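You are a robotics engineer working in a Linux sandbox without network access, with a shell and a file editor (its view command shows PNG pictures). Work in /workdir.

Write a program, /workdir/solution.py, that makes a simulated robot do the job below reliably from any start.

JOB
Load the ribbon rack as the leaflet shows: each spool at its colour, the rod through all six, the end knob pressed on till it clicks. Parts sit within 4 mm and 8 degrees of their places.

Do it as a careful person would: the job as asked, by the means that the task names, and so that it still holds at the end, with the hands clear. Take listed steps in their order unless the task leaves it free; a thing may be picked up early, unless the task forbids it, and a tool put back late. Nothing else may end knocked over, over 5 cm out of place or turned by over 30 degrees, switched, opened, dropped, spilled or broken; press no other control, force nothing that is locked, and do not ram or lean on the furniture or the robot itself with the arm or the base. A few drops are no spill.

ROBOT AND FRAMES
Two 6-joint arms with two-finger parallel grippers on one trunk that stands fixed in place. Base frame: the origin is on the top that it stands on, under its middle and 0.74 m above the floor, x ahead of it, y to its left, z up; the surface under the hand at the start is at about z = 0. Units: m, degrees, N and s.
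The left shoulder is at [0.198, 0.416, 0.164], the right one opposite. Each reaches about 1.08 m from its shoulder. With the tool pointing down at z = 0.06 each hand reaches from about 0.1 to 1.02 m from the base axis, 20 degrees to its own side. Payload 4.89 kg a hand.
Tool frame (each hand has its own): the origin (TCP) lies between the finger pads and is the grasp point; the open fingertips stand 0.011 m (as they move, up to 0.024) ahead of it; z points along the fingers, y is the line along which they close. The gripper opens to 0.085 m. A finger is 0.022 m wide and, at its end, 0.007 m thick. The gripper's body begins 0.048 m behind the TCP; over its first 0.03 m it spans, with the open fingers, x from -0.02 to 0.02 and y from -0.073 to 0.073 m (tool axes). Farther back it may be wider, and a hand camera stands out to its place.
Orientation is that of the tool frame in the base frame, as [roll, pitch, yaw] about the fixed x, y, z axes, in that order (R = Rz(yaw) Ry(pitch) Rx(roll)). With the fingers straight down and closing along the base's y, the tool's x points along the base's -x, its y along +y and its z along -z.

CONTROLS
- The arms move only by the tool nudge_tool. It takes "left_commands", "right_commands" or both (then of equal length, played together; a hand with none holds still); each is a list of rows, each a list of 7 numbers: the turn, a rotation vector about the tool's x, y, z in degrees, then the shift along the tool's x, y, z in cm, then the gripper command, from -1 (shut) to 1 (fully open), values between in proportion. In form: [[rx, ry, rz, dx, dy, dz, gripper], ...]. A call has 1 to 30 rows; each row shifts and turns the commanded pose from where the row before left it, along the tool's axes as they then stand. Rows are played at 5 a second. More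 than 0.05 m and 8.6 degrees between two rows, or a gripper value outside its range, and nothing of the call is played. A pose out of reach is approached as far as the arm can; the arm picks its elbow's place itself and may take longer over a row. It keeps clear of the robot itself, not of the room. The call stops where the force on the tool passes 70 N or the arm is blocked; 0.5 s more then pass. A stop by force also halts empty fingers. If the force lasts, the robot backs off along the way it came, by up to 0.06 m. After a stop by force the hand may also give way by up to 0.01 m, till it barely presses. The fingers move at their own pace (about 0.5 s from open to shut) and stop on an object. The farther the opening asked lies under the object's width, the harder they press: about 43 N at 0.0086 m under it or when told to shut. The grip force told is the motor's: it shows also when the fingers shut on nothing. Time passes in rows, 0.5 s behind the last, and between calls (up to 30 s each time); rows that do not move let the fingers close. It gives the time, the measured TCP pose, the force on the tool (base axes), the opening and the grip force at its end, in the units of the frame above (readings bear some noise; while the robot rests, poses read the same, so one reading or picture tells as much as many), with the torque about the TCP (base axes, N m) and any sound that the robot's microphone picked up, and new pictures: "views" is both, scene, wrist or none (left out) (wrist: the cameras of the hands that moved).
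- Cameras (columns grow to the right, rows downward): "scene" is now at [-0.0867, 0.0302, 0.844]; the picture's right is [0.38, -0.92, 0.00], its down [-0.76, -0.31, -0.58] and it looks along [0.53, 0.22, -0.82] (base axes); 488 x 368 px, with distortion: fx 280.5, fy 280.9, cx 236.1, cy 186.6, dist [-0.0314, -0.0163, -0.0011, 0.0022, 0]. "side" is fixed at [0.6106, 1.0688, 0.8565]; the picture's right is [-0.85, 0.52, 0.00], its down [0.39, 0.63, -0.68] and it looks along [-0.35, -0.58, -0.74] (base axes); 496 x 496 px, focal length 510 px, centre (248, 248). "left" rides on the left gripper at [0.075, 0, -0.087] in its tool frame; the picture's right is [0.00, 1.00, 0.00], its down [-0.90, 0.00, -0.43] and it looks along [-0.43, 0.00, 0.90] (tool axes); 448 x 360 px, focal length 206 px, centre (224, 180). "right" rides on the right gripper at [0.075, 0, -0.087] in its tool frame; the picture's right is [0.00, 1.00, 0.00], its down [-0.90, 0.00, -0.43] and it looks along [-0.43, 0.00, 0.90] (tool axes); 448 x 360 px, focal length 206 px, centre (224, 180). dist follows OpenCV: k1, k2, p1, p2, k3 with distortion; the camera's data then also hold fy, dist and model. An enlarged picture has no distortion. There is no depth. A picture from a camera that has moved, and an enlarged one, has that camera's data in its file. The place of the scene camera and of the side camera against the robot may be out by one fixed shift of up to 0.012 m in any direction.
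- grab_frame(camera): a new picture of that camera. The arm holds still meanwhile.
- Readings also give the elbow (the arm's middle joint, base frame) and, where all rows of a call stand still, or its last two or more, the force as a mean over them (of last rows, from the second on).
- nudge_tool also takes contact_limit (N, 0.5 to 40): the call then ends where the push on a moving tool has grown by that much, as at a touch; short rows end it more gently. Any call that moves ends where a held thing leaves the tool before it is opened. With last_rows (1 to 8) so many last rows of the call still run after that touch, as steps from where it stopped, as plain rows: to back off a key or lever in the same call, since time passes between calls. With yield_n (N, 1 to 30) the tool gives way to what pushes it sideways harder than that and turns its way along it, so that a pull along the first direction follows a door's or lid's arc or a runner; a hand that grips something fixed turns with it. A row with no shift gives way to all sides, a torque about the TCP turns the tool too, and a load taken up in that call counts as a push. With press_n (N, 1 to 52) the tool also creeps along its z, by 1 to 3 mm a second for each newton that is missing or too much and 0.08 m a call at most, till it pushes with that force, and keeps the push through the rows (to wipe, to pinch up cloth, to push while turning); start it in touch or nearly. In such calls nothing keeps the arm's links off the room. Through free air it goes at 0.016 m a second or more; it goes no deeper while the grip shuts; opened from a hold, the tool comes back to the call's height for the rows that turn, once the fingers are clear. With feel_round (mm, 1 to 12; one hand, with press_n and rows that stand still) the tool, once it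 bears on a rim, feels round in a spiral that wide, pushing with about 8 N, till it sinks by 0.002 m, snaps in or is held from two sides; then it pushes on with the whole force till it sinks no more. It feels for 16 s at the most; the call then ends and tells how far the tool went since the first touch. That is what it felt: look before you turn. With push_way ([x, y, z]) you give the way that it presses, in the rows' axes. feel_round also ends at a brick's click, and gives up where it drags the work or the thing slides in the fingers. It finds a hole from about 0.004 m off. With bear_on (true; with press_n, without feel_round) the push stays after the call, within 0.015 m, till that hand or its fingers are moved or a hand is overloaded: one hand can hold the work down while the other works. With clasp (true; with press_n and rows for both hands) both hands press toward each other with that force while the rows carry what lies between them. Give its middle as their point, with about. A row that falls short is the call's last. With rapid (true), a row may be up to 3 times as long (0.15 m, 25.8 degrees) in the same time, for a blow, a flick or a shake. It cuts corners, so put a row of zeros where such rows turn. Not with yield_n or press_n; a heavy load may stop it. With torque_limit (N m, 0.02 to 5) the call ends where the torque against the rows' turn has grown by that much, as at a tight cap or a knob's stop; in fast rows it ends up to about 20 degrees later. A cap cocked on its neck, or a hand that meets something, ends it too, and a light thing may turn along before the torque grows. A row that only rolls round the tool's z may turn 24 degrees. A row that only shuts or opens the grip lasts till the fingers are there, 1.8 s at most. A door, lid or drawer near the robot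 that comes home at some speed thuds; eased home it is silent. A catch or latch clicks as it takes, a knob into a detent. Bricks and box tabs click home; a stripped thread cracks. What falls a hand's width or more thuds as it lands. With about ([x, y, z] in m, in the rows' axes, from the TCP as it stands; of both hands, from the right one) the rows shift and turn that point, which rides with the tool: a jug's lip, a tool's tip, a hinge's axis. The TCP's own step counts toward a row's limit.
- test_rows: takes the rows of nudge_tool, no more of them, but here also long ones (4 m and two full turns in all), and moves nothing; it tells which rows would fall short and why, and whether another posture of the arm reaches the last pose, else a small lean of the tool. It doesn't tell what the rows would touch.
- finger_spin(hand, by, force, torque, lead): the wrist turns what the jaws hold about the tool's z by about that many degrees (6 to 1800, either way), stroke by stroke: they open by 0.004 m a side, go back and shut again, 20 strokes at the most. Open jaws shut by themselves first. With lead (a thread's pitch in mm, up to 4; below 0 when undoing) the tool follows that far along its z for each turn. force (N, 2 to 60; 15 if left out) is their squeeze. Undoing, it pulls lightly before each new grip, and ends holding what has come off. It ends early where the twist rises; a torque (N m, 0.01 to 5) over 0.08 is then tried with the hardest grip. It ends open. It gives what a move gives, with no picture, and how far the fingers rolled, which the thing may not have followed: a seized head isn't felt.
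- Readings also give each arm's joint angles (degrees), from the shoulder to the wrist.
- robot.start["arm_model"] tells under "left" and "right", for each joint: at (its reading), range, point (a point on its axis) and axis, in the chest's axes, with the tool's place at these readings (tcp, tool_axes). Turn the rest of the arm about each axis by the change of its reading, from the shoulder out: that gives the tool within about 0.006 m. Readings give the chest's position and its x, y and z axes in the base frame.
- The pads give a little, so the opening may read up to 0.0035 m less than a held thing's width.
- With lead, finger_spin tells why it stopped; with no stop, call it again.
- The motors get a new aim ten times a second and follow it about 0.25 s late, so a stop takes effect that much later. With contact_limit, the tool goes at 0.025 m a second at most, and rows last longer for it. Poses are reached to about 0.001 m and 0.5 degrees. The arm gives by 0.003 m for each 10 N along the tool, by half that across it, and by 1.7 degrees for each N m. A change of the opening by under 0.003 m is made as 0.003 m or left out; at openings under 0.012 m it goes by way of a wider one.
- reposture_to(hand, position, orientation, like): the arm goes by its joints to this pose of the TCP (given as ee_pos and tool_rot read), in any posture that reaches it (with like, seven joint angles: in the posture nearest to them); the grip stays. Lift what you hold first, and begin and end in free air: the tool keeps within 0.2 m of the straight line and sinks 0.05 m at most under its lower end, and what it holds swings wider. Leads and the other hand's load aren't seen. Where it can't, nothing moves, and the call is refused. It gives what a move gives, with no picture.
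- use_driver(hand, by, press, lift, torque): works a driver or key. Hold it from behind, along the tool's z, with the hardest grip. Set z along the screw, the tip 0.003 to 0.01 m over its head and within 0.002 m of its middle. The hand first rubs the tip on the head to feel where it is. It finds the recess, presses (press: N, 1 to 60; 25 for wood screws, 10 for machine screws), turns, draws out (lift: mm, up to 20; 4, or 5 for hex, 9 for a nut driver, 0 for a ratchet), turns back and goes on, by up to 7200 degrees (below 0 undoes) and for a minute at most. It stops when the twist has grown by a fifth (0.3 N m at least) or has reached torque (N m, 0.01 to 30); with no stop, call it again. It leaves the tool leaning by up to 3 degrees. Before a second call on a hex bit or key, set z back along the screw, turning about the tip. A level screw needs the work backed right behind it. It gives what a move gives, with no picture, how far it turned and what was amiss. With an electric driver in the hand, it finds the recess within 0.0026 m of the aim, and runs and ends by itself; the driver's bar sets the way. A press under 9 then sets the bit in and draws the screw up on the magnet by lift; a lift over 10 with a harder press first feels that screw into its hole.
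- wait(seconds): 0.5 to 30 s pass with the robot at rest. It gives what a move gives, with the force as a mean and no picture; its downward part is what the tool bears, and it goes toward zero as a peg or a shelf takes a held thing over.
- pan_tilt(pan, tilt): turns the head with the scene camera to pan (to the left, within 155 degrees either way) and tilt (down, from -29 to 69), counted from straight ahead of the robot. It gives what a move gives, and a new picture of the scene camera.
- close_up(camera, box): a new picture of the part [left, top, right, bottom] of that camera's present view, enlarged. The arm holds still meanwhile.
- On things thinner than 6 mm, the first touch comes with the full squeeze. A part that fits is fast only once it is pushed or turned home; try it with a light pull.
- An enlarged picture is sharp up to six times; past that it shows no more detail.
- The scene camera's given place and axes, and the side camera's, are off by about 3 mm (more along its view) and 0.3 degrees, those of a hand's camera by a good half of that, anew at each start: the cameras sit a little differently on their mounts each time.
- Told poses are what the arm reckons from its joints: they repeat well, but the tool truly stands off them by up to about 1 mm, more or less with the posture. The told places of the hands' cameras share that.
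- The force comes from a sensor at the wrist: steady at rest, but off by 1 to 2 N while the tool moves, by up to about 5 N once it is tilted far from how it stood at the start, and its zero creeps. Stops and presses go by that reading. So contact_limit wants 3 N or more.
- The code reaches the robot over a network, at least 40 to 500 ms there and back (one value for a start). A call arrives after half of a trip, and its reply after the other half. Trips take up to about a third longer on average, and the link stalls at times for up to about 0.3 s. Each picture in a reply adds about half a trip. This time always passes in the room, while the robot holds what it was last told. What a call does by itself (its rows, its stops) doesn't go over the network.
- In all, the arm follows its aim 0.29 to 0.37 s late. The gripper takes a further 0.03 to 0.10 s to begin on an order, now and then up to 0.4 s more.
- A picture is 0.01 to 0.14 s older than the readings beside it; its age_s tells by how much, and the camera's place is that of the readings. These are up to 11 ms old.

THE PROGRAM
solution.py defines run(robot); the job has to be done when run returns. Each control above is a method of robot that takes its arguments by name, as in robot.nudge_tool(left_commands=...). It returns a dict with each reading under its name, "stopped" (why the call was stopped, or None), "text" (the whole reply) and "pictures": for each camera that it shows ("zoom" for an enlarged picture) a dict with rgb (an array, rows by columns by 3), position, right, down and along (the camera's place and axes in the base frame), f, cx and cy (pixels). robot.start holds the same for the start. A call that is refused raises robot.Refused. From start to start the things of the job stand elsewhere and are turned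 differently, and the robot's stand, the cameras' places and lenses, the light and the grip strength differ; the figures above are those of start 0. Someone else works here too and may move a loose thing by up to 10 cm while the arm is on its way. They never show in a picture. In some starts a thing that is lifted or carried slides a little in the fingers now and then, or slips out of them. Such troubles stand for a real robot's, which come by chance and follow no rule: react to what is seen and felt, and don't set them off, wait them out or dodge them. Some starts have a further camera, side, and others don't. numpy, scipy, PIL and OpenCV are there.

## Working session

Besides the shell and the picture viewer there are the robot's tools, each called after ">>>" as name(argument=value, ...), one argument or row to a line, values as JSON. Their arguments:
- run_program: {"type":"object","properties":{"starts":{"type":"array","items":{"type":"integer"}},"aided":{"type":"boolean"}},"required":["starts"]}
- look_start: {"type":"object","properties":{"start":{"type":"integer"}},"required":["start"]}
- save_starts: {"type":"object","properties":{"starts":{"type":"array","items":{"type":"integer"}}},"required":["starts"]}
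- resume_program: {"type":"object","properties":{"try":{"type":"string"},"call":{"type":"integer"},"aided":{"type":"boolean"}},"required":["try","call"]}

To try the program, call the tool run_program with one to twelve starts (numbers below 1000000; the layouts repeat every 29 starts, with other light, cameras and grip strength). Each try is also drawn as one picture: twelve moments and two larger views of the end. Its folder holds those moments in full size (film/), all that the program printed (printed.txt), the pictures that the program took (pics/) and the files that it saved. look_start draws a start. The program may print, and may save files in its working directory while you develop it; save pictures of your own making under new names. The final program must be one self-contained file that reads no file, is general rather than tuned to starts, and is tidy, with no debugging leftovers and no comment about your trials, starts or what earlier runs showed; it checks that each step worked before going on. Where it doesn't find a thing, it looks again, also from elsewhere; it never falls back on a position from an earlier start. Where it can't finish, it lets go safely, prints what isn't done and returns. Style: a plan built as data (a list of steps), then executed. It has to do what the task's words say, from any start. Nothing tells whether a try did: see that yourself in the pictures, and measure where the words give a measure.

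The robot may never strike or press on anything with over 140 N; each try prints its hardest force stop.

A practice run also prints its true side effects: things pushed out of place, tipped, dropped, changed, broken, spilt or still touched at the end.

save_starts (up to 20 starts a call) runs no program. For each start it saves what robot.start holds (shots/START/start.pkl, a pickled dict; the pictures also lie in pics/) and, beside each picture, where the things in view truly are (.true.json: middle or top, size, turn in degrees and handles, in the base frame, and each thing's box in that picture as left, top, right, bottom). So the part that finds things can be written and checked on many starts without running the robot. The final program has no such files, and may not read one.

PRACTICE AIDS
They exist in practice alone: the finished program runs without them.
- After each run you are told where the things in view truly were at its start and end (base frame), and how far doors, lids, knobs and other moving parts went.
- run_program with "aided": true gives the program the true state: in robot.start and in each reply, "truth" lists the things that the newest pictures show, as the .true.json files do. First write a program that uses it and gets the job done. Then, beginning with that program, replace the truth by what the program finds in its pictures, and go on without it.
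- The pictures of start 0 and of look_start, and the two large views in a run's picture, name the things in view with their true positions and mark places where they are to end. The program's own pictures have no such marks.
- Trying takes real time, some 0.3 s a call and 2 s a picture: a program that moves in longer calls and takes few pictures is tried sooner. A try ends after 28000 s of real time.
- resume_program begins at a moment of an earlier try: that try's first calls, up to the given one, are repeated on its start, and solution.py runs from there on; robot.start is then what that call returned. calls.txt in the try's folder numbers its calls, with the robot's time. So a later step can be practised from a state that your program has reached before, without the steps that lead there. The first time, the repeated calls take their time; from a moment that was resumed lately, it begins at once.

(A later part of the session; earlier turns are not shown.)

```bash
cd /workdir && cat runs/012_start24/log.txt | tail -80 && cat x_knob.py && wc -l src/*
```

```text
  #272 t=512.7   left x1 at [343.0, 195.8, 149.3] miss [-0.5, -0.3, -0.8] 0.18deg F [-0.1, 0.3, 0.2] w 46.4  
  #273 t=515.7   left x11 at [424.4, 186.0, 120.0] miss [-0.6, 0.2, -0.4] 0.20deg F [0.6, -0.9, -1.6] w 46.4  
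  #274 t=None close_up {'camera': 'left', 'box': [180, 213, 270, 285]}   
    locate knob: [416.3, 175.9, 20.0] z[0.0, -0.0, -1.0] yaw 0.0 ERR [0.3, -1.1, 0.0] true yaw 36.0 tilt 0
  #275 t=518.1  {'cl': 5.0} left x6 at [424.8, 186.2, 95.3] miss [-0.5, 0.2, -0.1] 0.19deg F [0.2, -0.9, -1.4] w 46.4  
  #276 t=521.4  {'cl': 5.0} left x12 at [424.3, 186.0, 35.0] miss [-1.0, 0.0, -0.4] 0.19deg F [0.4, -1.1, -1.1] w 46.4  
  #277 t=522.5  {'cl': 5.0} left x1 at [425.5, 186.4, 35.1] miss [-0.5, 0.5, -0.6] 0.19deg F [0.5, -0.9, -1.7] w 46.4  
  #278 t=524.4   left x1 at [425.5, 185.7, 35.1] miss [-0.5, -0.2, -0.6] 0.19deg F [0.3, -1.8, -1.3] w 21.6  
  #279 t=525.6   left x2 at [425.1, 185.8, 75.7] miss [-0.9, -0.1, -0.0] 0.19deg F [-0.5, -0.8, -1.8] w 21.6  
== back the rod (call 279, cpu 1)
  #280 t=526.9   right x1 at [336.1, -9.6, 190.5] miss [-0.1, -1.5, -0.2] 0.30deg F [-0.1, -0.5, 0.8] w 30.0  
  #281 t=528.2   right x2 at [313.4, 44.6, 149.1] miss [-0.9, -1.2, -0.2] 0.41deg F [0.2, -0.4, 0.7] w 30.0  
  #282 t=None close_up {'camera': 'right', 'box': [123, 20, 348, 201]}   
    locate rack: [341.0, 71.3, 9.0] z[0.0, 0.0, 1.0] yaw -91.1 ERR [1.5, 0.4, 0.0] true yaw -91.0 tilt 0
  #283 t=529.8   right x1 at [313.7, 44.3, 149.2] miss [-0.6, -1.5, -0.1] 0.30deg F [0.2, -0.5, 0.7] w 0.0  
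  #284 t=531.6   right x5 at [338.0, -81.8, 149.5] miss [-0.0, -1.1, -0.0] 0.15deg F [0.0, 0.0, 1.0] w 0.0  
  #285 t=536.1  {'cl': 5.0} right x18 at [338.4, -81.5, 65.3] miss [0.4, -0.8, 0.8] 0.23deg F [-0.2, -0.3, 0.7] w 0.0  
  #286 t=538.1  {'cl': 5.0} right x6 at [338.6, -70.4, 64.7] miss [0.4, -1.2, 0.2] 0.23deg F [0.1, -0.4, 0.9] w 0.0  
== offer the knob (call 286, cpu 1)
  #287 t=541.8   left x14 at [324.4, 113.7, 168.6] miss [-0.7, 0.2, -0.2] 0.14deg F [-0.2, 0.9, 0.4] w 21.6  
  #288 t=None close_up {'camera': 'left', 'box': [108, 45, 281, 184]}   
    locate rack: [340.3, 69.7, 9.0] z[0.0, 0.0, 1.0] yaw -91.3 ERR [0.8, -1.2, -0.0] true yaw -91.0 tilt 0
  #289 t=None close_up {'camera': 'left', 'box': [170, 169, 287, 263]}   
  #290 t=547.0   left x18 at [342.7, 232.5, 96.4] miss [-0.8, -0.2, -0.4] 0.18deg F [-0.2, -1.0, -0.3] w 21.6  
  #291 t=None grab_frame {'camera': 'left'}   
  #292 t=None close_up {'camera': 'left', 'box': [178, 177, 275, 256]}   
    fit [342.6, 216.6, 83.4] z[-0.023, -0.999, 0.045] yaw 176.4 moved [-0.1, -0.8, 0.4] found [0.86]
  #293 t=549.9  {'cl': 5.0} left x7 at [342.2, 220.6, 67.0] miss [-1.1, -0.3, -0.0] 0.33deg F [1.1, 0.1, 0.0] w 21.6  
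  #294 t=551.0  {'cl': 5.0} left x1 at [343.3, 220.8, 66.8] miss [-0.7, -0.3, -0.3] 0.33deg F [0.5, -0.1, -0.3] w 21.6  
  #295 t=None grab_frame {'camera': 'left'}   
== press (call 295, cpu 2)
  #296 t=552.3   left x1 at [343.0, 216.6, 66.7] miss [-1.0, -0.5, -0.4] 0.33deg F [0.2, -1.0, 0.6] w 21.6  
     knob [-1.317e+02 -1.000e-01  4.400e+01] right [140.2   1.4  55.7] FL [1.  0.2 0.6] FR [0.5 0.1 0.8] {}
  #297 t=553.4   left x1 at [343.5, 215.7, 66.8] miss [-0.4, 0.1, -0.3] 0.33deg F [0.0, 0.1, 0.1] w 21.6  
     knob [-130.8    0.4   44.1] right [140.2   1.4  55.7] FL [-0.1 -0.   0.1] FR [0.7 0.2 0.8] {}
  #298 t=554.4   left x1 at [343.0, 213.4, 66.5] miss [-0.9, -0.7, -0.6] 0.33deg F [0.2, 0.0, -0.9] w 21.6  
     knob [-1.285e+02 -1.000e-01  4.380e+01] right [140.2   1.4  55.7] FL [-0.   0.2 -0.9] FR [0.6 0.3 0.9] {}
  #299 t=555.5   left x1 at [343.2, 212.6, 66.5] miss [-0.7, -0.0, -0.6] 0.33deg F [0.1, -0.1, -0.5] w 21.6  
     knob [-127.7    0.2   43.8] right [140.2   1.4  55.7] FL [ 0.1  0.1 -0.5] FR [0.6 0.  0.8] {}
  #300 t=556.5   left x1 at [342.6, 210.0, 66.4] miss [-1.2, -1.1, -0.7] 0.33deg F [0.5, -0.6, -0.9] w 21.6  
     knob [-125.1   -0.4   43.7] right [140.2   1.4  55.7] FL [ 0.6  0.5 -0.9] FR [0.6 0.3 0.8] {}
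  #301 t=557.5   left x1 at [342.6, 209.2, 66.5] miss [-1.2, -0.4, -0.6] 0.33deg F [0.4, -0.4, -0.2] w 21.6  
     knob [-124.3   -0.4   43.8] right [140.2   1.4  55.7] FL [ 0.4  0.4 -0.2] FR [0.5 0.2 0.7] {}
  #302 t=558.6   left x1 at [343.2, 207.4, 66.5] miss [-0.6, -0.7, -0.6] 0.33deg F [0.2, 0.4, 0.5] w 21.6  
     knob [-122.5    0.3   43.8] right [140.2   1.4  55.7] FL [-0.4  0.2  0.5] FR [0.4 0.4 0.6] {}
  #303 t=559.6   left x1 at [342.8, 206.2, 66.7] miss [-0.9, -0.4, -0.4] 0.33deg F [0.9, 0.7, 0.0] w 21.6  
     knob [-1.213e+02 -1.000e-01  4.400e+01] right [140.2   1.4  55.7] FL [-0.7  0.9  0. ] FR [0.6 0.1 0.7] {}
  #304 t=560.7   left x1 at [343.2, 204.4, 67.3] miss [-0.5, -0.7, 0.2] 0.33deg F [-0.9, 1.1, 0.9] w 21.6  
     knob [-119.5    0.3   44.6] right [140.4   1.4  55.7] FL [-1.1 -0.9  0.9] FR [1.6 0.  0.8] {}
  #305 t=561.8   left x1 at [342.9, 203.6, 67.1] miss [-0.8, -0.0, 0.0] 0.33deg F [1.6, 1.9, -0.3] w 21.6  
     knob [-1.187e+02  1.000e-01  4.440e+01] right [140.3   1.4  55.7] FL [-1.9  1.6 -0.3] FR [1.5 0.  0.8] {}
  #306 t=562.8   left x1 at [343.1, 202.8, 67.3] miss [-0.5, 0.7, 0.2] 0.35deg F [0.4, 4.9, 0.2] w 21.6  
     knob [-117.9    0.3   44.5] right [140.5   1.4  55.8] FL [-4.9  0.3  0.2] FR [2.5 0.2 1.1] {}
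  #307 t=563.9   left x1 at [342.7, 201.9, 67.5] miss [-0.9, 1.3, 0.4] 0.35deg F [-0.4, 7.4, 0.2] w 21.6  
     knob [-1.17e+02 -1.00e-01  4.47e+01] right [141.3   1.4  55.9] FL [-7.4 -0.6  0.2] FR [5.2 0.2 1.3] {}
  #308 t=564.9   left x1 at [342.8, 201.1, 67.3] miss [-0.8, 2.0, 0.2] 0.43deg F [0.7, 9.3, 0.5] w 21.6  
     knob [-116.2    0.    44.5] right [141.6   1.4  55.9] FL [-9.3  0.5  0.5] FR [6.5 0.2 2. ] {}
  #309 t=566.1   left x1 at [342.7, 200.1, 67.8] miss [-0.8, 2.5, 0.7] 0.50deg F [-0.1, 12.6, -0.5] w 21.6  
     knob [-1.153e+02 -1.000e-01  4.490e+01] right [142.6   1.3  55.9] FL [-12.6  -0.4  -0.5] FR [9.2 0.2 2.3] {}
  #310 t=567.2   left x1 at [343.0, 199.4, 67.6] miss [-0.5, 3.3, 0.5] 0.59deg F [0.0, 14.4, -1.5] w 21.6  
     knob [-114.6    0.2   44.7] right [143.1   1.3  55.9] FL [-14.4  -0.3  -1.5] FR [11.5  0.2  2.6] {}
  #311 t=568.2   left x1 at [342.5, 197.9, 67.6] miss [-1.0, 3.3, 0.5] 0.64deg F [0.1, 15.6, 0.4] w 21.6  ['heard: snap']
     knob [-113.1   -0.2   44.7] right [143.5   1.1  55.6] FL [-15.6  -0.2   0.4] FR [12.7 -0.1  3. ] {}
  #312 t=569.3   left x1 at [342.8, 196.9, 67.6] miss [-0.6, 3.8, 0.5] 0.77deg F [0.1, 18.4, -1.1] w 21.6  
     knob [-1.122e+02  1.000e-01  4.470e+01] right [144.2   1.3  55.9] FL [-18.4  -0.3  -1.1] FR [15.2  0.   3.1] {}
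  #313 t=570.3   left x1 at [342.4, 196.5, 67.8] miss [-1.0, 4.9, 0.7] 0.89deg F [0.6, 20.2, -1.1] w 21.6  
     knob [-111.8   -0.3   44.8] right [145.    1.3  55.8] FL [-20.2   0.2  -1.1] FR [17.9  0.2  3.4] {}
  #314 t=571.4   left x1 at [342.7, 195.3, 67.5] miss [-0.7, 5.2, 0.4] 1.05deg F [0.6, 23.1, 0.4] w 21.6  
     knob [-110.6    0.    44.5] right [145.4   1.3  55.8] FL [-23.1   0.1   0.4] FR [19.3  0.1  3.5] {}
  #315 t=572.4   left x1 at [342.8, 194.4, 67.8] miss [-0.5, 5.8, 0.7] 1.15deg F [1.1, 23.6, -2.2] w 21.6  
     knob [-1.098e+02  1.000e-01  4.480e+01] right [145.8   1.4  55.7] FL [-23.6   0.6  -2.2] FR [21.1  0.3  4. ] {}
  #316 t=573.5   left x1 at [343.1, 192.8, 67.8] miss [-0.2, 5.7, 0.7] 1.15deg F [0.6, 25.7, -1.1] w 21.6  
     knob [-108.2    0.5   44.8] right [146.2   1.4  55.7] FL [-25.7   0.   -1.1] FR [22.7  0.1  4.2] {}
  #317 t=574.5   left x1 at [342.9, 191.6, 67.6] miss [-0.4, 6.0, 0.5] 1.15deg F [1.8, 28.1, 0.3] w 21.6  
     knob [-107.     0.3   44.6] right [146.6   1.3  55.6] FL [-28.1   1.2   0.3] FR [23.7  0.1  4.1] {}
  #318 t=575.6   left x1 at [342.4, 190.8, 67.9] miss [-0.8, 6.7, 0.8] 1.36deg F [1.1, 29.5, -1.4] w 21.6  
     knob [-1.062e+02 -1.000e-01  4.480e+01] right [146.9   1.3  55.8] FL [-29.5   0.5  -1.4] FR [26.3  0.2  4.5] {}
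  #319 t=None grab_frame {'camera': 'left'}   
  #320 t=None grab_frame {'camera': 'right'}   
== end (call 320, cpu 2)
def _press(job):
    b = job.body; rack = job.table.pose("rack"); d = rack[:3, 0]
    _, held = job.held["left"]
    def note():
        k = place(inverse(rack) @ b.pose("left") @ held) * 1000
        r = place(inverse(rack) @ b.pose("right")) * 1000
        _log("     knob", np.round(k, 1), "right", np.round(r, 1), "FL", np.round(b.force("left") @ rack[:3, :3], 1), "FR", np.round(b.force("right") @ rack[:3, :3], 1), {k: v for k, v in b.reading.items() if "sound" in k})
    b.slide("left", shift(*0.004 * d) @ b.aim["left"]); note()
    for i in range(22):
        st = b.play({"left": [shift(*0.0015 * d) @ b.aim["left"]]}); note()
        if "click" in b.reading["text"].lower() or st:
            _log(b.reading["text"]); break
    job.eyes.wide("left"); job.eyes.wide("right")
PLAN.insert(-1, ("press", _wrap_step("press", _press)))
  233 src/a_base.py
  106 src/b_arm.py
  194 src/c_body.py
  149 src/d_vision.py
  109 src/e_finders.py
  117 src/f_table.py
  228 src/g_planner.py
  153 src/h_hands.py
  338 src/i_job.py
   26 src/j_plan.py
 1653 total
```

```bash
cd /workdir && cat src/a_base.py src/b_arm.py src/c_body.py
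```

```text
"""Load the ribbon rack: six spools at their colours, the rod through them, the end knob pressed on.

The hand cameras find every part and measure it again right before it is gripped or fitted.
A model of both arms and of the table decides which hand does a step and how it is held.
Poses are 4 x 4 matrices in the base frame; lengths are in metres, angles in degrees.
"""
import copy
import itertools
import math

import cv2
import numpy as np
from scipy.spatial.transform import Rotation

MM = 0.001
UP = np.array([0.0, 0.0, 1.0])
HANDS = ("left", "right")
OTHER = {"left": "right", "right": "left"}
COLOURS = ("red", "orange", "yellow", "green", "blue", "purple")

# The ranges of hue, saturation and brightness (the board's grey is 1) of each tint.
TINTS = {
    "red": ((340, 370), (0.35, 2), (0.08, 9)), "orange": ((11, 29), (0.53, 2), (0.15, 9)),
    "yellow": ((40, 72), (0.33, 2), (0.15, 9)), "green": ((90, 170), (0.2, 2), (0.08, 9)),
    "blue": ((195, 243), (0.28, 2), (0.08, 9)), "purple": ((252, 320), (0.2, 2), (0.08, 9)),
    "wood": ((27, 44), (0.24, 2), (0.33, 9)), "brown": ((4, 27), (0.24, 0.76), (0.06, 1.3)),
    "paper": ((-90, 450), (-1, 0.2), (1.25, 9))}

# The work board and the leaflet that leans on it.
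BOARD_DEPTH, BOARD_WIDTH, BOARD_TOP = 0.52, 0.78, 9 * MM
LEAFLET_WIDTH, LEAFLET_LENGTH, LEAFLET_SLOPE = 0.42, 0.30, 63

# The rack's frame lies on the board under the rod's middle; x runs from red to purple.
SLOT_X = {colour: (i - 2.5) * 32.2 * MM for i, colour in enumerate(COLOURS)}
DOT_Y, DOT_Z, DOT_RADIUS = -42 * MM, 11.6 * MM, 6.9 * MM
PLATE_INNER, PLATE_OUTER, PLATE_TOP, PLATE_HALF_WIDTH = 95 * MM, 107 * MM, 62 * MM, 33 * MM
HOLE_Z, SEAT_Z, DIVIDER_TOP, RAIL_HALF_WIDTH = 44.3 * MM, 41.6 * MM, 30 * MM, 27 * MM

# Round parts have z as their axis. The knob's z points out of its bore, the rod's out of its tip.
SPOOL_RADIUS, SPOOL_HALF, RING_OUTER, RING_INNER = 28 * MM, 13 * MM, 15 * MM, 9 * MM
KNOB_RADIUS, KNOB_HALF = 11 * MM, 11 * MM
KNOB_PROFILE = np.array([(-11, 7), (-7, 11), (10, 11), (11, 10)]) * MM
ROD_RADIUS, ROD_SHAFT, ROD_LENGTH, ROD_CONE, REST_AXIS_Z = 4.75 * MM, 227 * MM, 249 * MM, 9 * MM, 21 * MM

# The gripper and its camera, in the tool frame.
FULL_OPENING, FINGER_HALF = 85 * MM, 11 * MM
CAMERA_PLACE, CLEAR_SIGHT = np.array([0.075, 0.0, -0.087]), np.array([-0.2, 0.0, 0.98])


class Trouble(Exception):
    """A step did not work; the message says what was seen or felt."""


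def title(name):
    return f"{name} spool" if name in COLOURS else name


# ---------------------------------------------------------------- geometry

def unit(v):
    return v / np.linalg.norm(v, axis=-1, keepdims=True)


def shift(x=0.0, y=0.0, z=0.0):
    pose = np.eye(4)
    pose[:3, 3] = x, y, z
    return pose


def turn(x=0.0, y=0.0, z=0.0):
    """The rotation by a rotation vector given in degrees."""
    pose = np.eye(4)
    pose[:3, :3] = Rotation.from_rotvec([x, y, z], degrees=True).as_matrix()
    return pose


def frame(origin, z, x=None):
    """The pose with this origin and z axis whose x axis lies nearest to x."""
    z = unit(np.asarray(z, float))
    x = np.eye(3)[np.argmin(np.abs(z))] if x is None else np.asarray(x, float)
    x = unit(x - z * (x @ z))
    pose = shift(*origin)
    pose[:3, :3] = np.column_stack([x, np.cross(z, x), z])
    return pose


def level(x, y, z, yaw):
    return shift(x, y, z) @ turn(z=yaw)


def downward(x, y, z, yaw=0.0, lean=0.0):
    """A tool pose that points down; a positive lean brings the camera to the upper side."""
    return level(x, y, z, yaw) @ turn(y=180 + lean)


def inverse(pose):
    return np.linalg.inv(pose)


def place(pose):
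    return pose[..., :3, 3]


def axis(pose):
    return pose[..., :3, 2]


def yaw_of(pose):
    return math.degrees(math.atan2(pose[1, 0], pose[0, 0]))


def apply(pose, points):
    return np.asarray(points) @ pose[:3, :3].T + pose[:3, 3]


def raised(pose, height):
    return shift(z=height) @ pose


def distance(a, b):
    return float(np.linalg.norm(place(a) - place(b)))


def angle_between(a, b):
    return math.degrees(math.acos(np.clip(unit(a) @ unit(b), -1, 1)))


def rotation_between(a, b):
    """The rotation vector, in degrees and in a's axes, that turns pose a into pose b."""
    return Rotation.from_matrix(a[:3, :3].T @ b[:3, :3]).as_rotvec(degrees=True)


def straight(a, b, step=0.01, swing=5.0):
    """Evenly spaced poses from a (left out) to b."""
    rotation = rotation_between(a, b)
    count = max(1, math.ceil(distance(a, b) / step), math.ceil(np.linalg.norm(rotation) / swing))
    share = np.arange(1, count + 1)[:, None] / count
    poses = np.tile(np.eye(4), (count, 1, 1))
    poses[:, :3, :3] = a[:3, :3] @ Rotation.from_rotvec(share * rotation, degrees=True).as_matrix()
    poses[:, :3, 3] = place(a) + share * (place(b) - place(a))
    return poses


def circle(radius, z=0.0, count=48):
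    angles = np.linspace(0, 2 * np.pi, count, endpoint=False)
    return np.column_stack([radius * np.cos(angles), radius * np.sin(angles), np.full(count, z)])


class Solid:
    """A box, or a cylinder about its own z, given by its pose and its half sizes."""

    def __init__(self, pose, half, is_round=False):
        self.pose, self.half, self.is_round = pose, np.array(half, float), is_round
        self.extent = np.abs(pose[:3, :3]) @ self.half

    def distance(self, points):
        local = np.abs((points - place(self.pose)) @ self.pose[:3, :3])
        if self.is_round:
            over = np.stack([np.hypot(local[..., 0], local[..., 1]) - self.half[0],
                             local[..., 2] - self.half[2]], -1)
        else:
            over = local - self.half
        return np.linalg.norm(np.maximum(over, 0), axis=-1) + np.minimum(over.max(-1), 0)

    def skin(self, step=0.012):
        """Points spread over the surface."""
        spans = [np.linspace(-h, h, math.ceil(2 * h / step) + 1) for h in self.half]
        if self.is_round:
            count = max(6, math.ceil(2 * np.pi * self.half[0] / step))
            points = np.vstack([circle(self.half[0], z, count) for z in spans[2]])
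        else:
            points = np.array(list(itertools.product(*spans)))
            points = points[np.isclose(np.abs(points), self.half).any(1)]
        return apply(self.pose, points)


def block(pose, xs, ys, zs):
    """The box that spans these ranges in the frame of the pose."""
    low, high = np.sort([xs, ys, zs], axis=1).T
    return Solid(pose @ shift(*(low + high) / 2), (high - low) / 2)


def drum(pose, radius, zs):
    """The cylinder about the pose's z that spans this range."""
    return Solid(pose @ shift(z=sum(zs) / 2), (radius, radius, abs(zs[1] - zs[0]) / 2), True)


def solids_of(name, pose):
    """The simple bodies that stand for a part."""
    if name in COLOURS:
        return [drum(pose, SPOOL_RADIUS, (-SPOOL_HALF, SPOOL_HALF))]
    if name == "knob":
        return [drum(pose, KNOB_RADIUS, (-KNOB_HALF, KNOB_HALF))]
    if name == "rod":
        return [drum(pose, ROD_RADIUS, (-ROD_SHAFT, 0)), drum(pose, KNOB_RADIUS, (-ROD_LENGTH, -ROD_SHAFT))]
    if name == "rest":
        posts = [block(pose, (-0.016, 0.016), (s * 0.07, s * 0.085), (0, 0.022)) for s in (-1, 1)]
        return posts + [block(pose, (-0.016, 0.016), (-0.085, 0.085), (0, 0.005))]
    plates = [block(pose, (s * PLATE_INNER, s * PLATE_OUTER), (-PLATE_HALF_WIDTH, PLATE_HALF_WIDTH),
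                    (DOT_Z, PLATE_TOP)) for s in (-1, 1)]
    return plates + [block(pose, (-0.115, 0.115), (-0.051, 0.041), (0, DOT_Z)),
                     block(pose, (-PLATE_INNER, PLATE_INNER), (-RAIL_HALF_WIDTH, RAIL_HALF_WIDTH),
                           (DOT_Z, DIVIDER_TOP))]


def room_around(balls, solids, enough=0.04):
    """For each set of balls (..., count, 4), its least distance from the solids, up to `enough`."""
    flat = balls.reshape(-1, 4)
    room = np.full(len(flat), enough)
    for solid in solids:
        low = np.flatnonzero(flat[:, 2] - flat[:, 3] < solid.pose[2, 3] + solid.extent[2] + enough)
        offset = np.abs(flat[low, :2] - solid.pose[:2, 3]) - solid.extent[:2]
        near = low[offset.max(1) - flat[low, 3] < enough]
        room[near] = np.minimum(room[near], solid.distance(flat[near, :3]) - flat[near, 3])
    return room.reshape(balls.shape[:-1]).min(-1)


def room_between(a, b):
    """The least distance between two sets of balls (..., count, 4)."""
    squares = ((a[..., :3] ** 2).sum(-1)[..., :, None] + (b[..., :3] ** 2).sum(-1)[..., None, :]
               - 2 * a[..., :3] @ np.swapaxes(b[..., :3], -1, -2))
    return (np.sqrt(np.maximum(squares, 0)) - a[..., :, None, 3] - b[..., None, :, 3]).min((-1, -2))


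def as_balls(points, radius=0.0):
    points = np.asarray(points, float)
    return np.concatenate([points, np.full(points.shape[:-1] + (1,), radius)], -1)


def carried(poses, balls):
    """Balls given in a moving frame, at each of its poses."""
    centres = balls[:, :3] @ np.swapaxes(poses[:, :3, :3], 1, 2) + poses[:, None, :3, 3]
    return np.concatenate([centres, np.broadcast_to(balls[:, 3:], centres.shape[:2] + (1,))], -1)


# ---------------------------------------------------------------- the arms

def fingertip(opening):
    """How far the fingertips stand ahead of the TCP at this opening."""
    return math.sqrt(0.0575 ** 2 - (opening / 2 - 0.0055) ** 2) - 0.033


def finger_balls(opening):
    """Points on both fingers and their links, in the tool frame."""
    tip, inner = fingertip(opening), opening / 2
    pad = [(inner + out, tip - back) for back, thick in ((0, 7 * MM), (0.009, 8 * MM), (0.018, 0.01), (0.028, 0.013))
           for out in (0, thick)]
    links = [(inner + out, tip - back) for out, back in ((0, 0.038), (0.015, 0.036), (0.03, 0.042), (0.031, 0.054))]
    knuckle = max(inner + 0.031, 0.064)
    links += [(links[-1][0] + (knuckle - links[-1][0]) * s, links[-1][1] + (-0.1 - links[-1][1]) * s)
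              for s in (0.25, 0.5, 0.75, 1)]
    points = [(x, side * y, z) for outline, half in ((pad, FINGER_HALF), (links, 0.015))
              for y, z in outline for x in (-half, 0, half) for side in (-1, 1)]
    return as_balls(points)


PALM_BALLS = np.vstack([
    as_balls([(x, y, -0.05) for x in (-0.018, 0, 0.018) for y in (-0.03, -0.015, 0, 0.015, 0.03)], 3 * MM),
    as_balls(circle(0.031, -0.087, 12), 0.01),
    [(0, 0, -0.115, 0.043), (0.08, 0, -0.098, 0.024), (0.055, 0, -0.11, 0.015), (-0.042, 0, -0.098, 0.028)]])


class Arm:
    """The kinematics and the body of one arm; the left arm is the mirror image of the right one."""

    UPPER, FORE, OFFSET, WRIST, TOOL = 0.425, 0.392, 0.134, 0.1, 0.242
    LOW = np.array([-160, -85, 20, -55, 22, -170])
    HIGH = np.array([160, 100, 161, 262, 158, 170])

    def __init__(self, hand, start):
        self.mirror = np.array([1.0, -1.0 if hand == "left" else 1.0, 1.0])
        self.base = np.array(start["arm_model"][hand]["point"][0]) + start["chest position"]
        self.column = as_balls([self.base - UP * drop for drop in (-0.01, 0.04, 0.09, 0.14)], 0.072)

    def joints(self, poses):
        """The joint angles that reach the poses; not a number where one is out of reach."""
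        x, z = poses[..., :3, 0] * self.mirror, axis(poses) * self.mirror
        wrist = (place(poses) - self.base) * self.mirror - self.TOOL * z
        with np.errstate(invalid="ignore"):
            pan = (np.arctan2(wrist[..., 1], wrist[..., 0])
                   - np.arcsin(self.OFFSET / np.hypot(wrist[..., 0], wrist[..., 1])))
            ahead, aside = self._headings(pan)
            pitch = np.arctan2(-z[..., 2], (z * ahead).sum(-1))
            out = (wrist * ahead).sum(-1) - self.WRIST * np.sin(pitch)
            high = wrist[..., 2] - self.WRIST * np.cos(pitch)
            elbow = np.arccos((out ** 2 + high ** 2 - self.UPPER ** 2 - self.FORE ** 2) / (2 * self.UPPER * self.FORE))
        lift = np.arctan2(out, high) - np.arctan2(self.FORE * np.sin(elbow), self.UPPER + self.FORE * np.cos(elbow))
        back = -self._pointing(ahead, pitch)
        roll = np.arctan2((x * np.cross(z, back)).sum(-1), (x * back).sum(-1))
        swing = np.arccos(np.clip((z * aside).sum(-1), -1, 1))
        return np.degrees(np.stack([pan, lift, elbow, lift + elbow + np.pi / 2 - pitch, swing, roll], -1))

    def slack(self, joints):
        """How many degrees the joints stay inside their ranges."""
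        return np.nan_to_num(np.minimum(joints - self.LOW, self.HIGH - joints).min(-1), nan=-1.0)

    def poses(self, joints):
        _, _, _, link, wrist, z = self._chain(joints)
        roll = np.radians(joints[..., 5:])
        x = (-link * np.cos(roll) - np.cross(z, link) * np.sin(roll)) * self.mirror
        poses = np.tile(np.eye(4), joints.shape[:-1] + (1, 1))
        poses[..., :3, 3] = (wrist + self.TOOL * z) * self.mirror + self.base
        z = z * self.mirror
        poses[..., :3, :3] = np.stack([x, np.cross(z, x), z], -1)
        return poses

    def balls(self, joints):
        """Balls that enclose the upper arm, the forearm and the wrist."""
        aside, elbow, end, link, wrist, z = self._chain(joints)
        bend = end + self.OFFSET * aside

        def along(*rods):
            parts = [as_balls((a + (b - a) * s) * self.mirror + self.base, radius)
                     for a, b, radius, count in rods for s in np.linspace(0, 1, count)]
            return np.stack(parts, -2)

        return (along((0.06 * aside, 0.155 * aside, 0.064, 3), (0.138 * aside, elbow + 0.138 * aside, 0.058, 9)),
                along((elbow, elbow + 0.15 * aside, 0.062, 3), (elbow, end, 0.048, 9)),
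                along((end, bend, 0.047, 4), (bend - 0.015 * link, wrist, 0.047, 3),
                      (wrist - 0.015 * z, wrist + 0.1 * z, 0.046, 4)))

    def _chain(self, joints):
        pan, lift, elbow, bend, swing, _ = np.moveaxis(np.radians(joints), -1, 0)
        ahead, aside = self._headings(pan)
        pitch = lift + elbow + np.pi / 2 - bend
        middle = self.UPPER * self._pointing(ahead, lift)
        end = middle + self.FORE * self._pointing(ahead, lift + elbow)
        link = self._pointing(ahead, pitch)
        z = np.sin(swing)[..., None] * self._pointing(ahead, pitch + np.pi / 2) + np.cos(swing)[..., None] * aside
        return aside, middle, end, link, end + self.OFFSET * aside + self.WRIST * link, z

    @staticmethod
    def _headings(pan):
        cos, sin, zero = np.cos(pan), np.sin(pan), np.zeros_like(pan)
        return np.stack([cos, sin, zero], -1), np.stack([-sin, cos, zero], -1)

    @staticmethod
    def _pointing(ahead, from_upright):
        return np.sin(from_upright)[..., None] * ahead + np.cos(from_upright)[..., None] * UP


class Body:
    """Both arms as the robot reports them: what they have room for, and their moves."""

    ROW_STEP, ROW_SWING, ROW_JOINT = 0.04, 8.0, 10.0
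    TRAVEL_ROOM = 0.012

    def __init__(self, robot):
        self.robot = robot
        self.reading = robot.start
        self.arms = {hand: Arm(hand, robot.start) for hand in HANDS}
        self.aim = {hand: self.pose(hand) for hand in HANDS}
        self.asked = {hand: FULL_OPENING for hand in HANDS}
        self.load = {hand: None for hand in HANDS}
        self.heard_click = False

    # What the robot tells.

    def pose(self, hand):
        pose = shift(*self.reading[hand + "_ee_pos"])
        pose[:3, :3] = Rotation.from_euler("xyz", self.reading[hand + "_tool_rot"], degrees=True).as_matrix()
        return pose

    def opening(self, hand):
        return self.reading[hand + "_grip_width"]

    def force(self, hand):
        return np.array(self.reading[hand + "_ft_force"])

    def call(self, control, **arguments):
        try:
            reply = getattr(self.robot, control)(**arguments)
        except self.robot.Refused as refusal:
            raise Trouble(f"{control} was refused: {refusal}") from None
        if "left_ee_pos" in reply:
            self.reading = reply
        return reply

    # Room.

    def outline(self, hand, poses, opening=FULL_OPENING):
        """The balls of the whole arm and hand at each pose."""
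        links = self.arms[hand].balls(self.arms[hand].joints(poses))
        return np.concatenate([*links, carried(poses, np.vstack([PALM_BALLS, finger_balls(opening)]))], 1)

    def standing(self, hand):
        """The balls of the arm and its load as they stand now."""
        poses = self.aim[hand][None]
        parts = [self.outline(hand, poses, self.opening(hand))[0], self.arms[hand].column]
        if self.load[hand] is not None:
            parts.append(carried(poses, self.load[hand])[0])
        return np.vstack(parts)

    def room(self, hand, poses, solids, opening=FULL_OPENING, load=None, others=None):
        """The least clearance of arm, hand and load at each pose; negative where it cannot be taken.

        `others` are the balls of the other arm; left out, only its fixed column counts.
        """
        arm, poses = self.arms[hand], np.reshape(poses, (-1, 4, 4))
        joints = arm.joints(poses)
        reached = np.flatnonzero(arm.slack(joints) > 0)
        room = np.full(len(poses), -1.0)
        others = self.arms[OTHER[hand]].column if others is None else others
        tool = np.vstack([PALM_BALLS, finger_balls(opening)] + ([] if load is None else [load]))
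        for chunk in np.array_split(reached, math.ceil(len(reached) / 150)) if len(reached) else ():
            upper, fore, wrist = arm.balls(joints[chunk])
            held = carried(poses[chunk], tool)
            end = np.concatenate([wrist, held], 1)
            moving = np.concatenate([upper, fore, end], 1)
            room[chunk] = np.min([room_around(moving, solids), room_between(moving, others),
                                  room_between(end, arm.column), room_between(end, upper),
                                  room_between(held, fore)], 0)
        return room

    def strain(self, hand, poses):
        """A cost that grows as the arm nears a joint's end or has to reach far."""
        arm = self.arms[hand]
        joints = arm.joints(poses)
        cost = np.exp(-arm.slack(joints) / 8) + np.exp((40 - joints[..., 2]) / 25) * 0.5
        return np.nan_to_num(cost, nan=9.0)

    # Routes through free air.

    def route(self, hand, goal, solids, others=None):
        """Legs of closely spaced poses that lead to the goal with room to spare, or None."""
        arm, start = self.arms[hand], self.aim[hand]

        def room(poses):
            return self.room(hand, poses, solids, self.opening(hand), self.load[hand], others)

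        def swing(a, b):
            first, last = arm.joints(a), arm.joints(b)
            count = math.ceil(np.nan_to_num(np.abs(last - first).max()) / 1.5) + 2
            return arm.poses(np.linspace(first, last, count)[1:])

        def glide(a, b):
            poses = swing(a, b)
            poses[:, :3, 3] = np.linspace(place(a), place(b), len(poses) + 1)[1:]
            return poses

        def at_height(pose, z):
            return raised(pose, z - pose[2, 3])

        def ways():
            yield from ([way(start, goal)] for way in (glide, swing))
            tops = max(start[2, 3], goal[2, 3]) + np.array([0, 0.03, 0.07, 0.15, 0.3])
            for top, way in itertools.product(tops, (glide, swing)):
                a, b = at_height(start, top), at_height(goal, top)
                yield [straight(start, a), way(a, b), straight(b, goal)]
            random = np.random.default_rng(0)
            for spread in np.linspace(8, 45, 150):
                a, b = (raised(pose, random.uniform(0, 0.15)) for pose in (start, goal))
                via = arm.poses((arm.joints(a) + arm.joints(b)) / 2 + random.normal(0, spread, 6))
                if np.isfinite(via).all() and room(via)[0] > self.TRAVEL_ROOM:
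                    yield [straight(start, a), swing(a, via), swing(via, b), straight(b, goal)]

        here, there = room([start, goal])
        if there <= 0:
            return None
        needed = min(self.TRAVEL_ROOM, here, there) - MM
        for legs in ways():
            poses = np.concatenate([start[None], *legs])
            smooth = np.abs(np.diff(arm.joints(poses), axis=0)).max() < self.ROW_JOINT
            if smooth and room(poses[::4]).min() > needed and room(poses).min() > needed:
                return legs
        return None

    def follow(self, hand, legs):
        """Play a route, with a short rest at each corner."""
        arm, waypoints = self.arms[hand], []
        last = self.aim[hand]
        for leg in legs:
            if len(leg) == 1 and distance(last, leg[0]) < 0.1 * MM and np.allclose(last, leg[0], atol=1e-3):
                continue
            for pose, following in zip(leg, leg[1:]):
                if (distance(last, following) > self.ROW_STEP
                        or np.linalg.norm(rotation_between(last, following)) > self.ROW_SWING
                        or np.abs(arm.joints(following) - arm.joints(last)).max() > self.ROW_JOINT):
                    waypoints.append(pose)
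                    last = pose
            last = leg[-1]
            waypoints += [last, last]
        if waypoints:
            self.expect_free(hand, self.play({hand: waypoints[:-1]}))

    # Moves.

    def play(self, waypoints, **options):
        """Send each hand through its waypoints, one a row. Returns why the robot stopped, or None."""
        count = max(len(poses) for poses in waypoints.values())
        for first in range(0, count, 30):
            rows = {}
            for hand, poses in waypoints.items():
                rows[hand + "_commands"] = [self._row(hand, poses[min(i, len(poses) - 1)])
                                            for i in range(first, min(count, first + 30))]
            try:
                stopped = self.call("nudge_tool", **rows, **options)["stopped"]
            except Trouble:
                self.aim.update({hand: self.pose(hand) for hand in waypoints})
                raise
            if stopped:
                self.aim.update({hand: self.pose(hand) for hand in waypoints})
                return stopped
        return None

    def _row(self, hand, pose):
        last, self.aim[hand] = self.aim[hand], pose
        step = last[:3, :3].T @ (place(pose) - place(last))
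        return [float(v) for v in (*rotation_between(last, pose), *step * 100, 2 * self.asked[hand] / FULL_OPENING - 1)]

    def expect_free(self, hand, stopped):
        """Raise unless the hand has come to its aim unhindered."""
        if stopped:
            raise Trouble(f"the {hand} hand was stopped on its way: {stopped}")
        pose = self.pose(hand)
        if distance(pose, self.aim[hand]) > 5 * MM or np.linalg.norm(rotation_between(pose, self.aim[hand])) > 2.5:
            self.aim[hand] = pose
            raise Trouble(f"the {hand} hand fell short of its aim")

    def slide(self, hand, goal, step=0.025):
        """A straight move through free air."""
        self.expect_free(hand, self.play({hand: straight(self.aim[hand], goal, step, self.ROW_SWING)}))

    def feel(self, hand, goal, limit, step=5 * MM):
        """A slow straight move that ends at a touch. Returns whether it touched."""
        return bool(self.play({hand: straight(self.aim[hand], goal, step)}, contact_limit=limit))

    def set_opening(self, hand, opening):
        """Open or shut the fingers and return the opening that they reach."""
        if opening != self.asked[hand]:
            self.asked[hand] = opening
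            self.play({hand: [self.aim[hand]]})
        return self.opening(hand)
```

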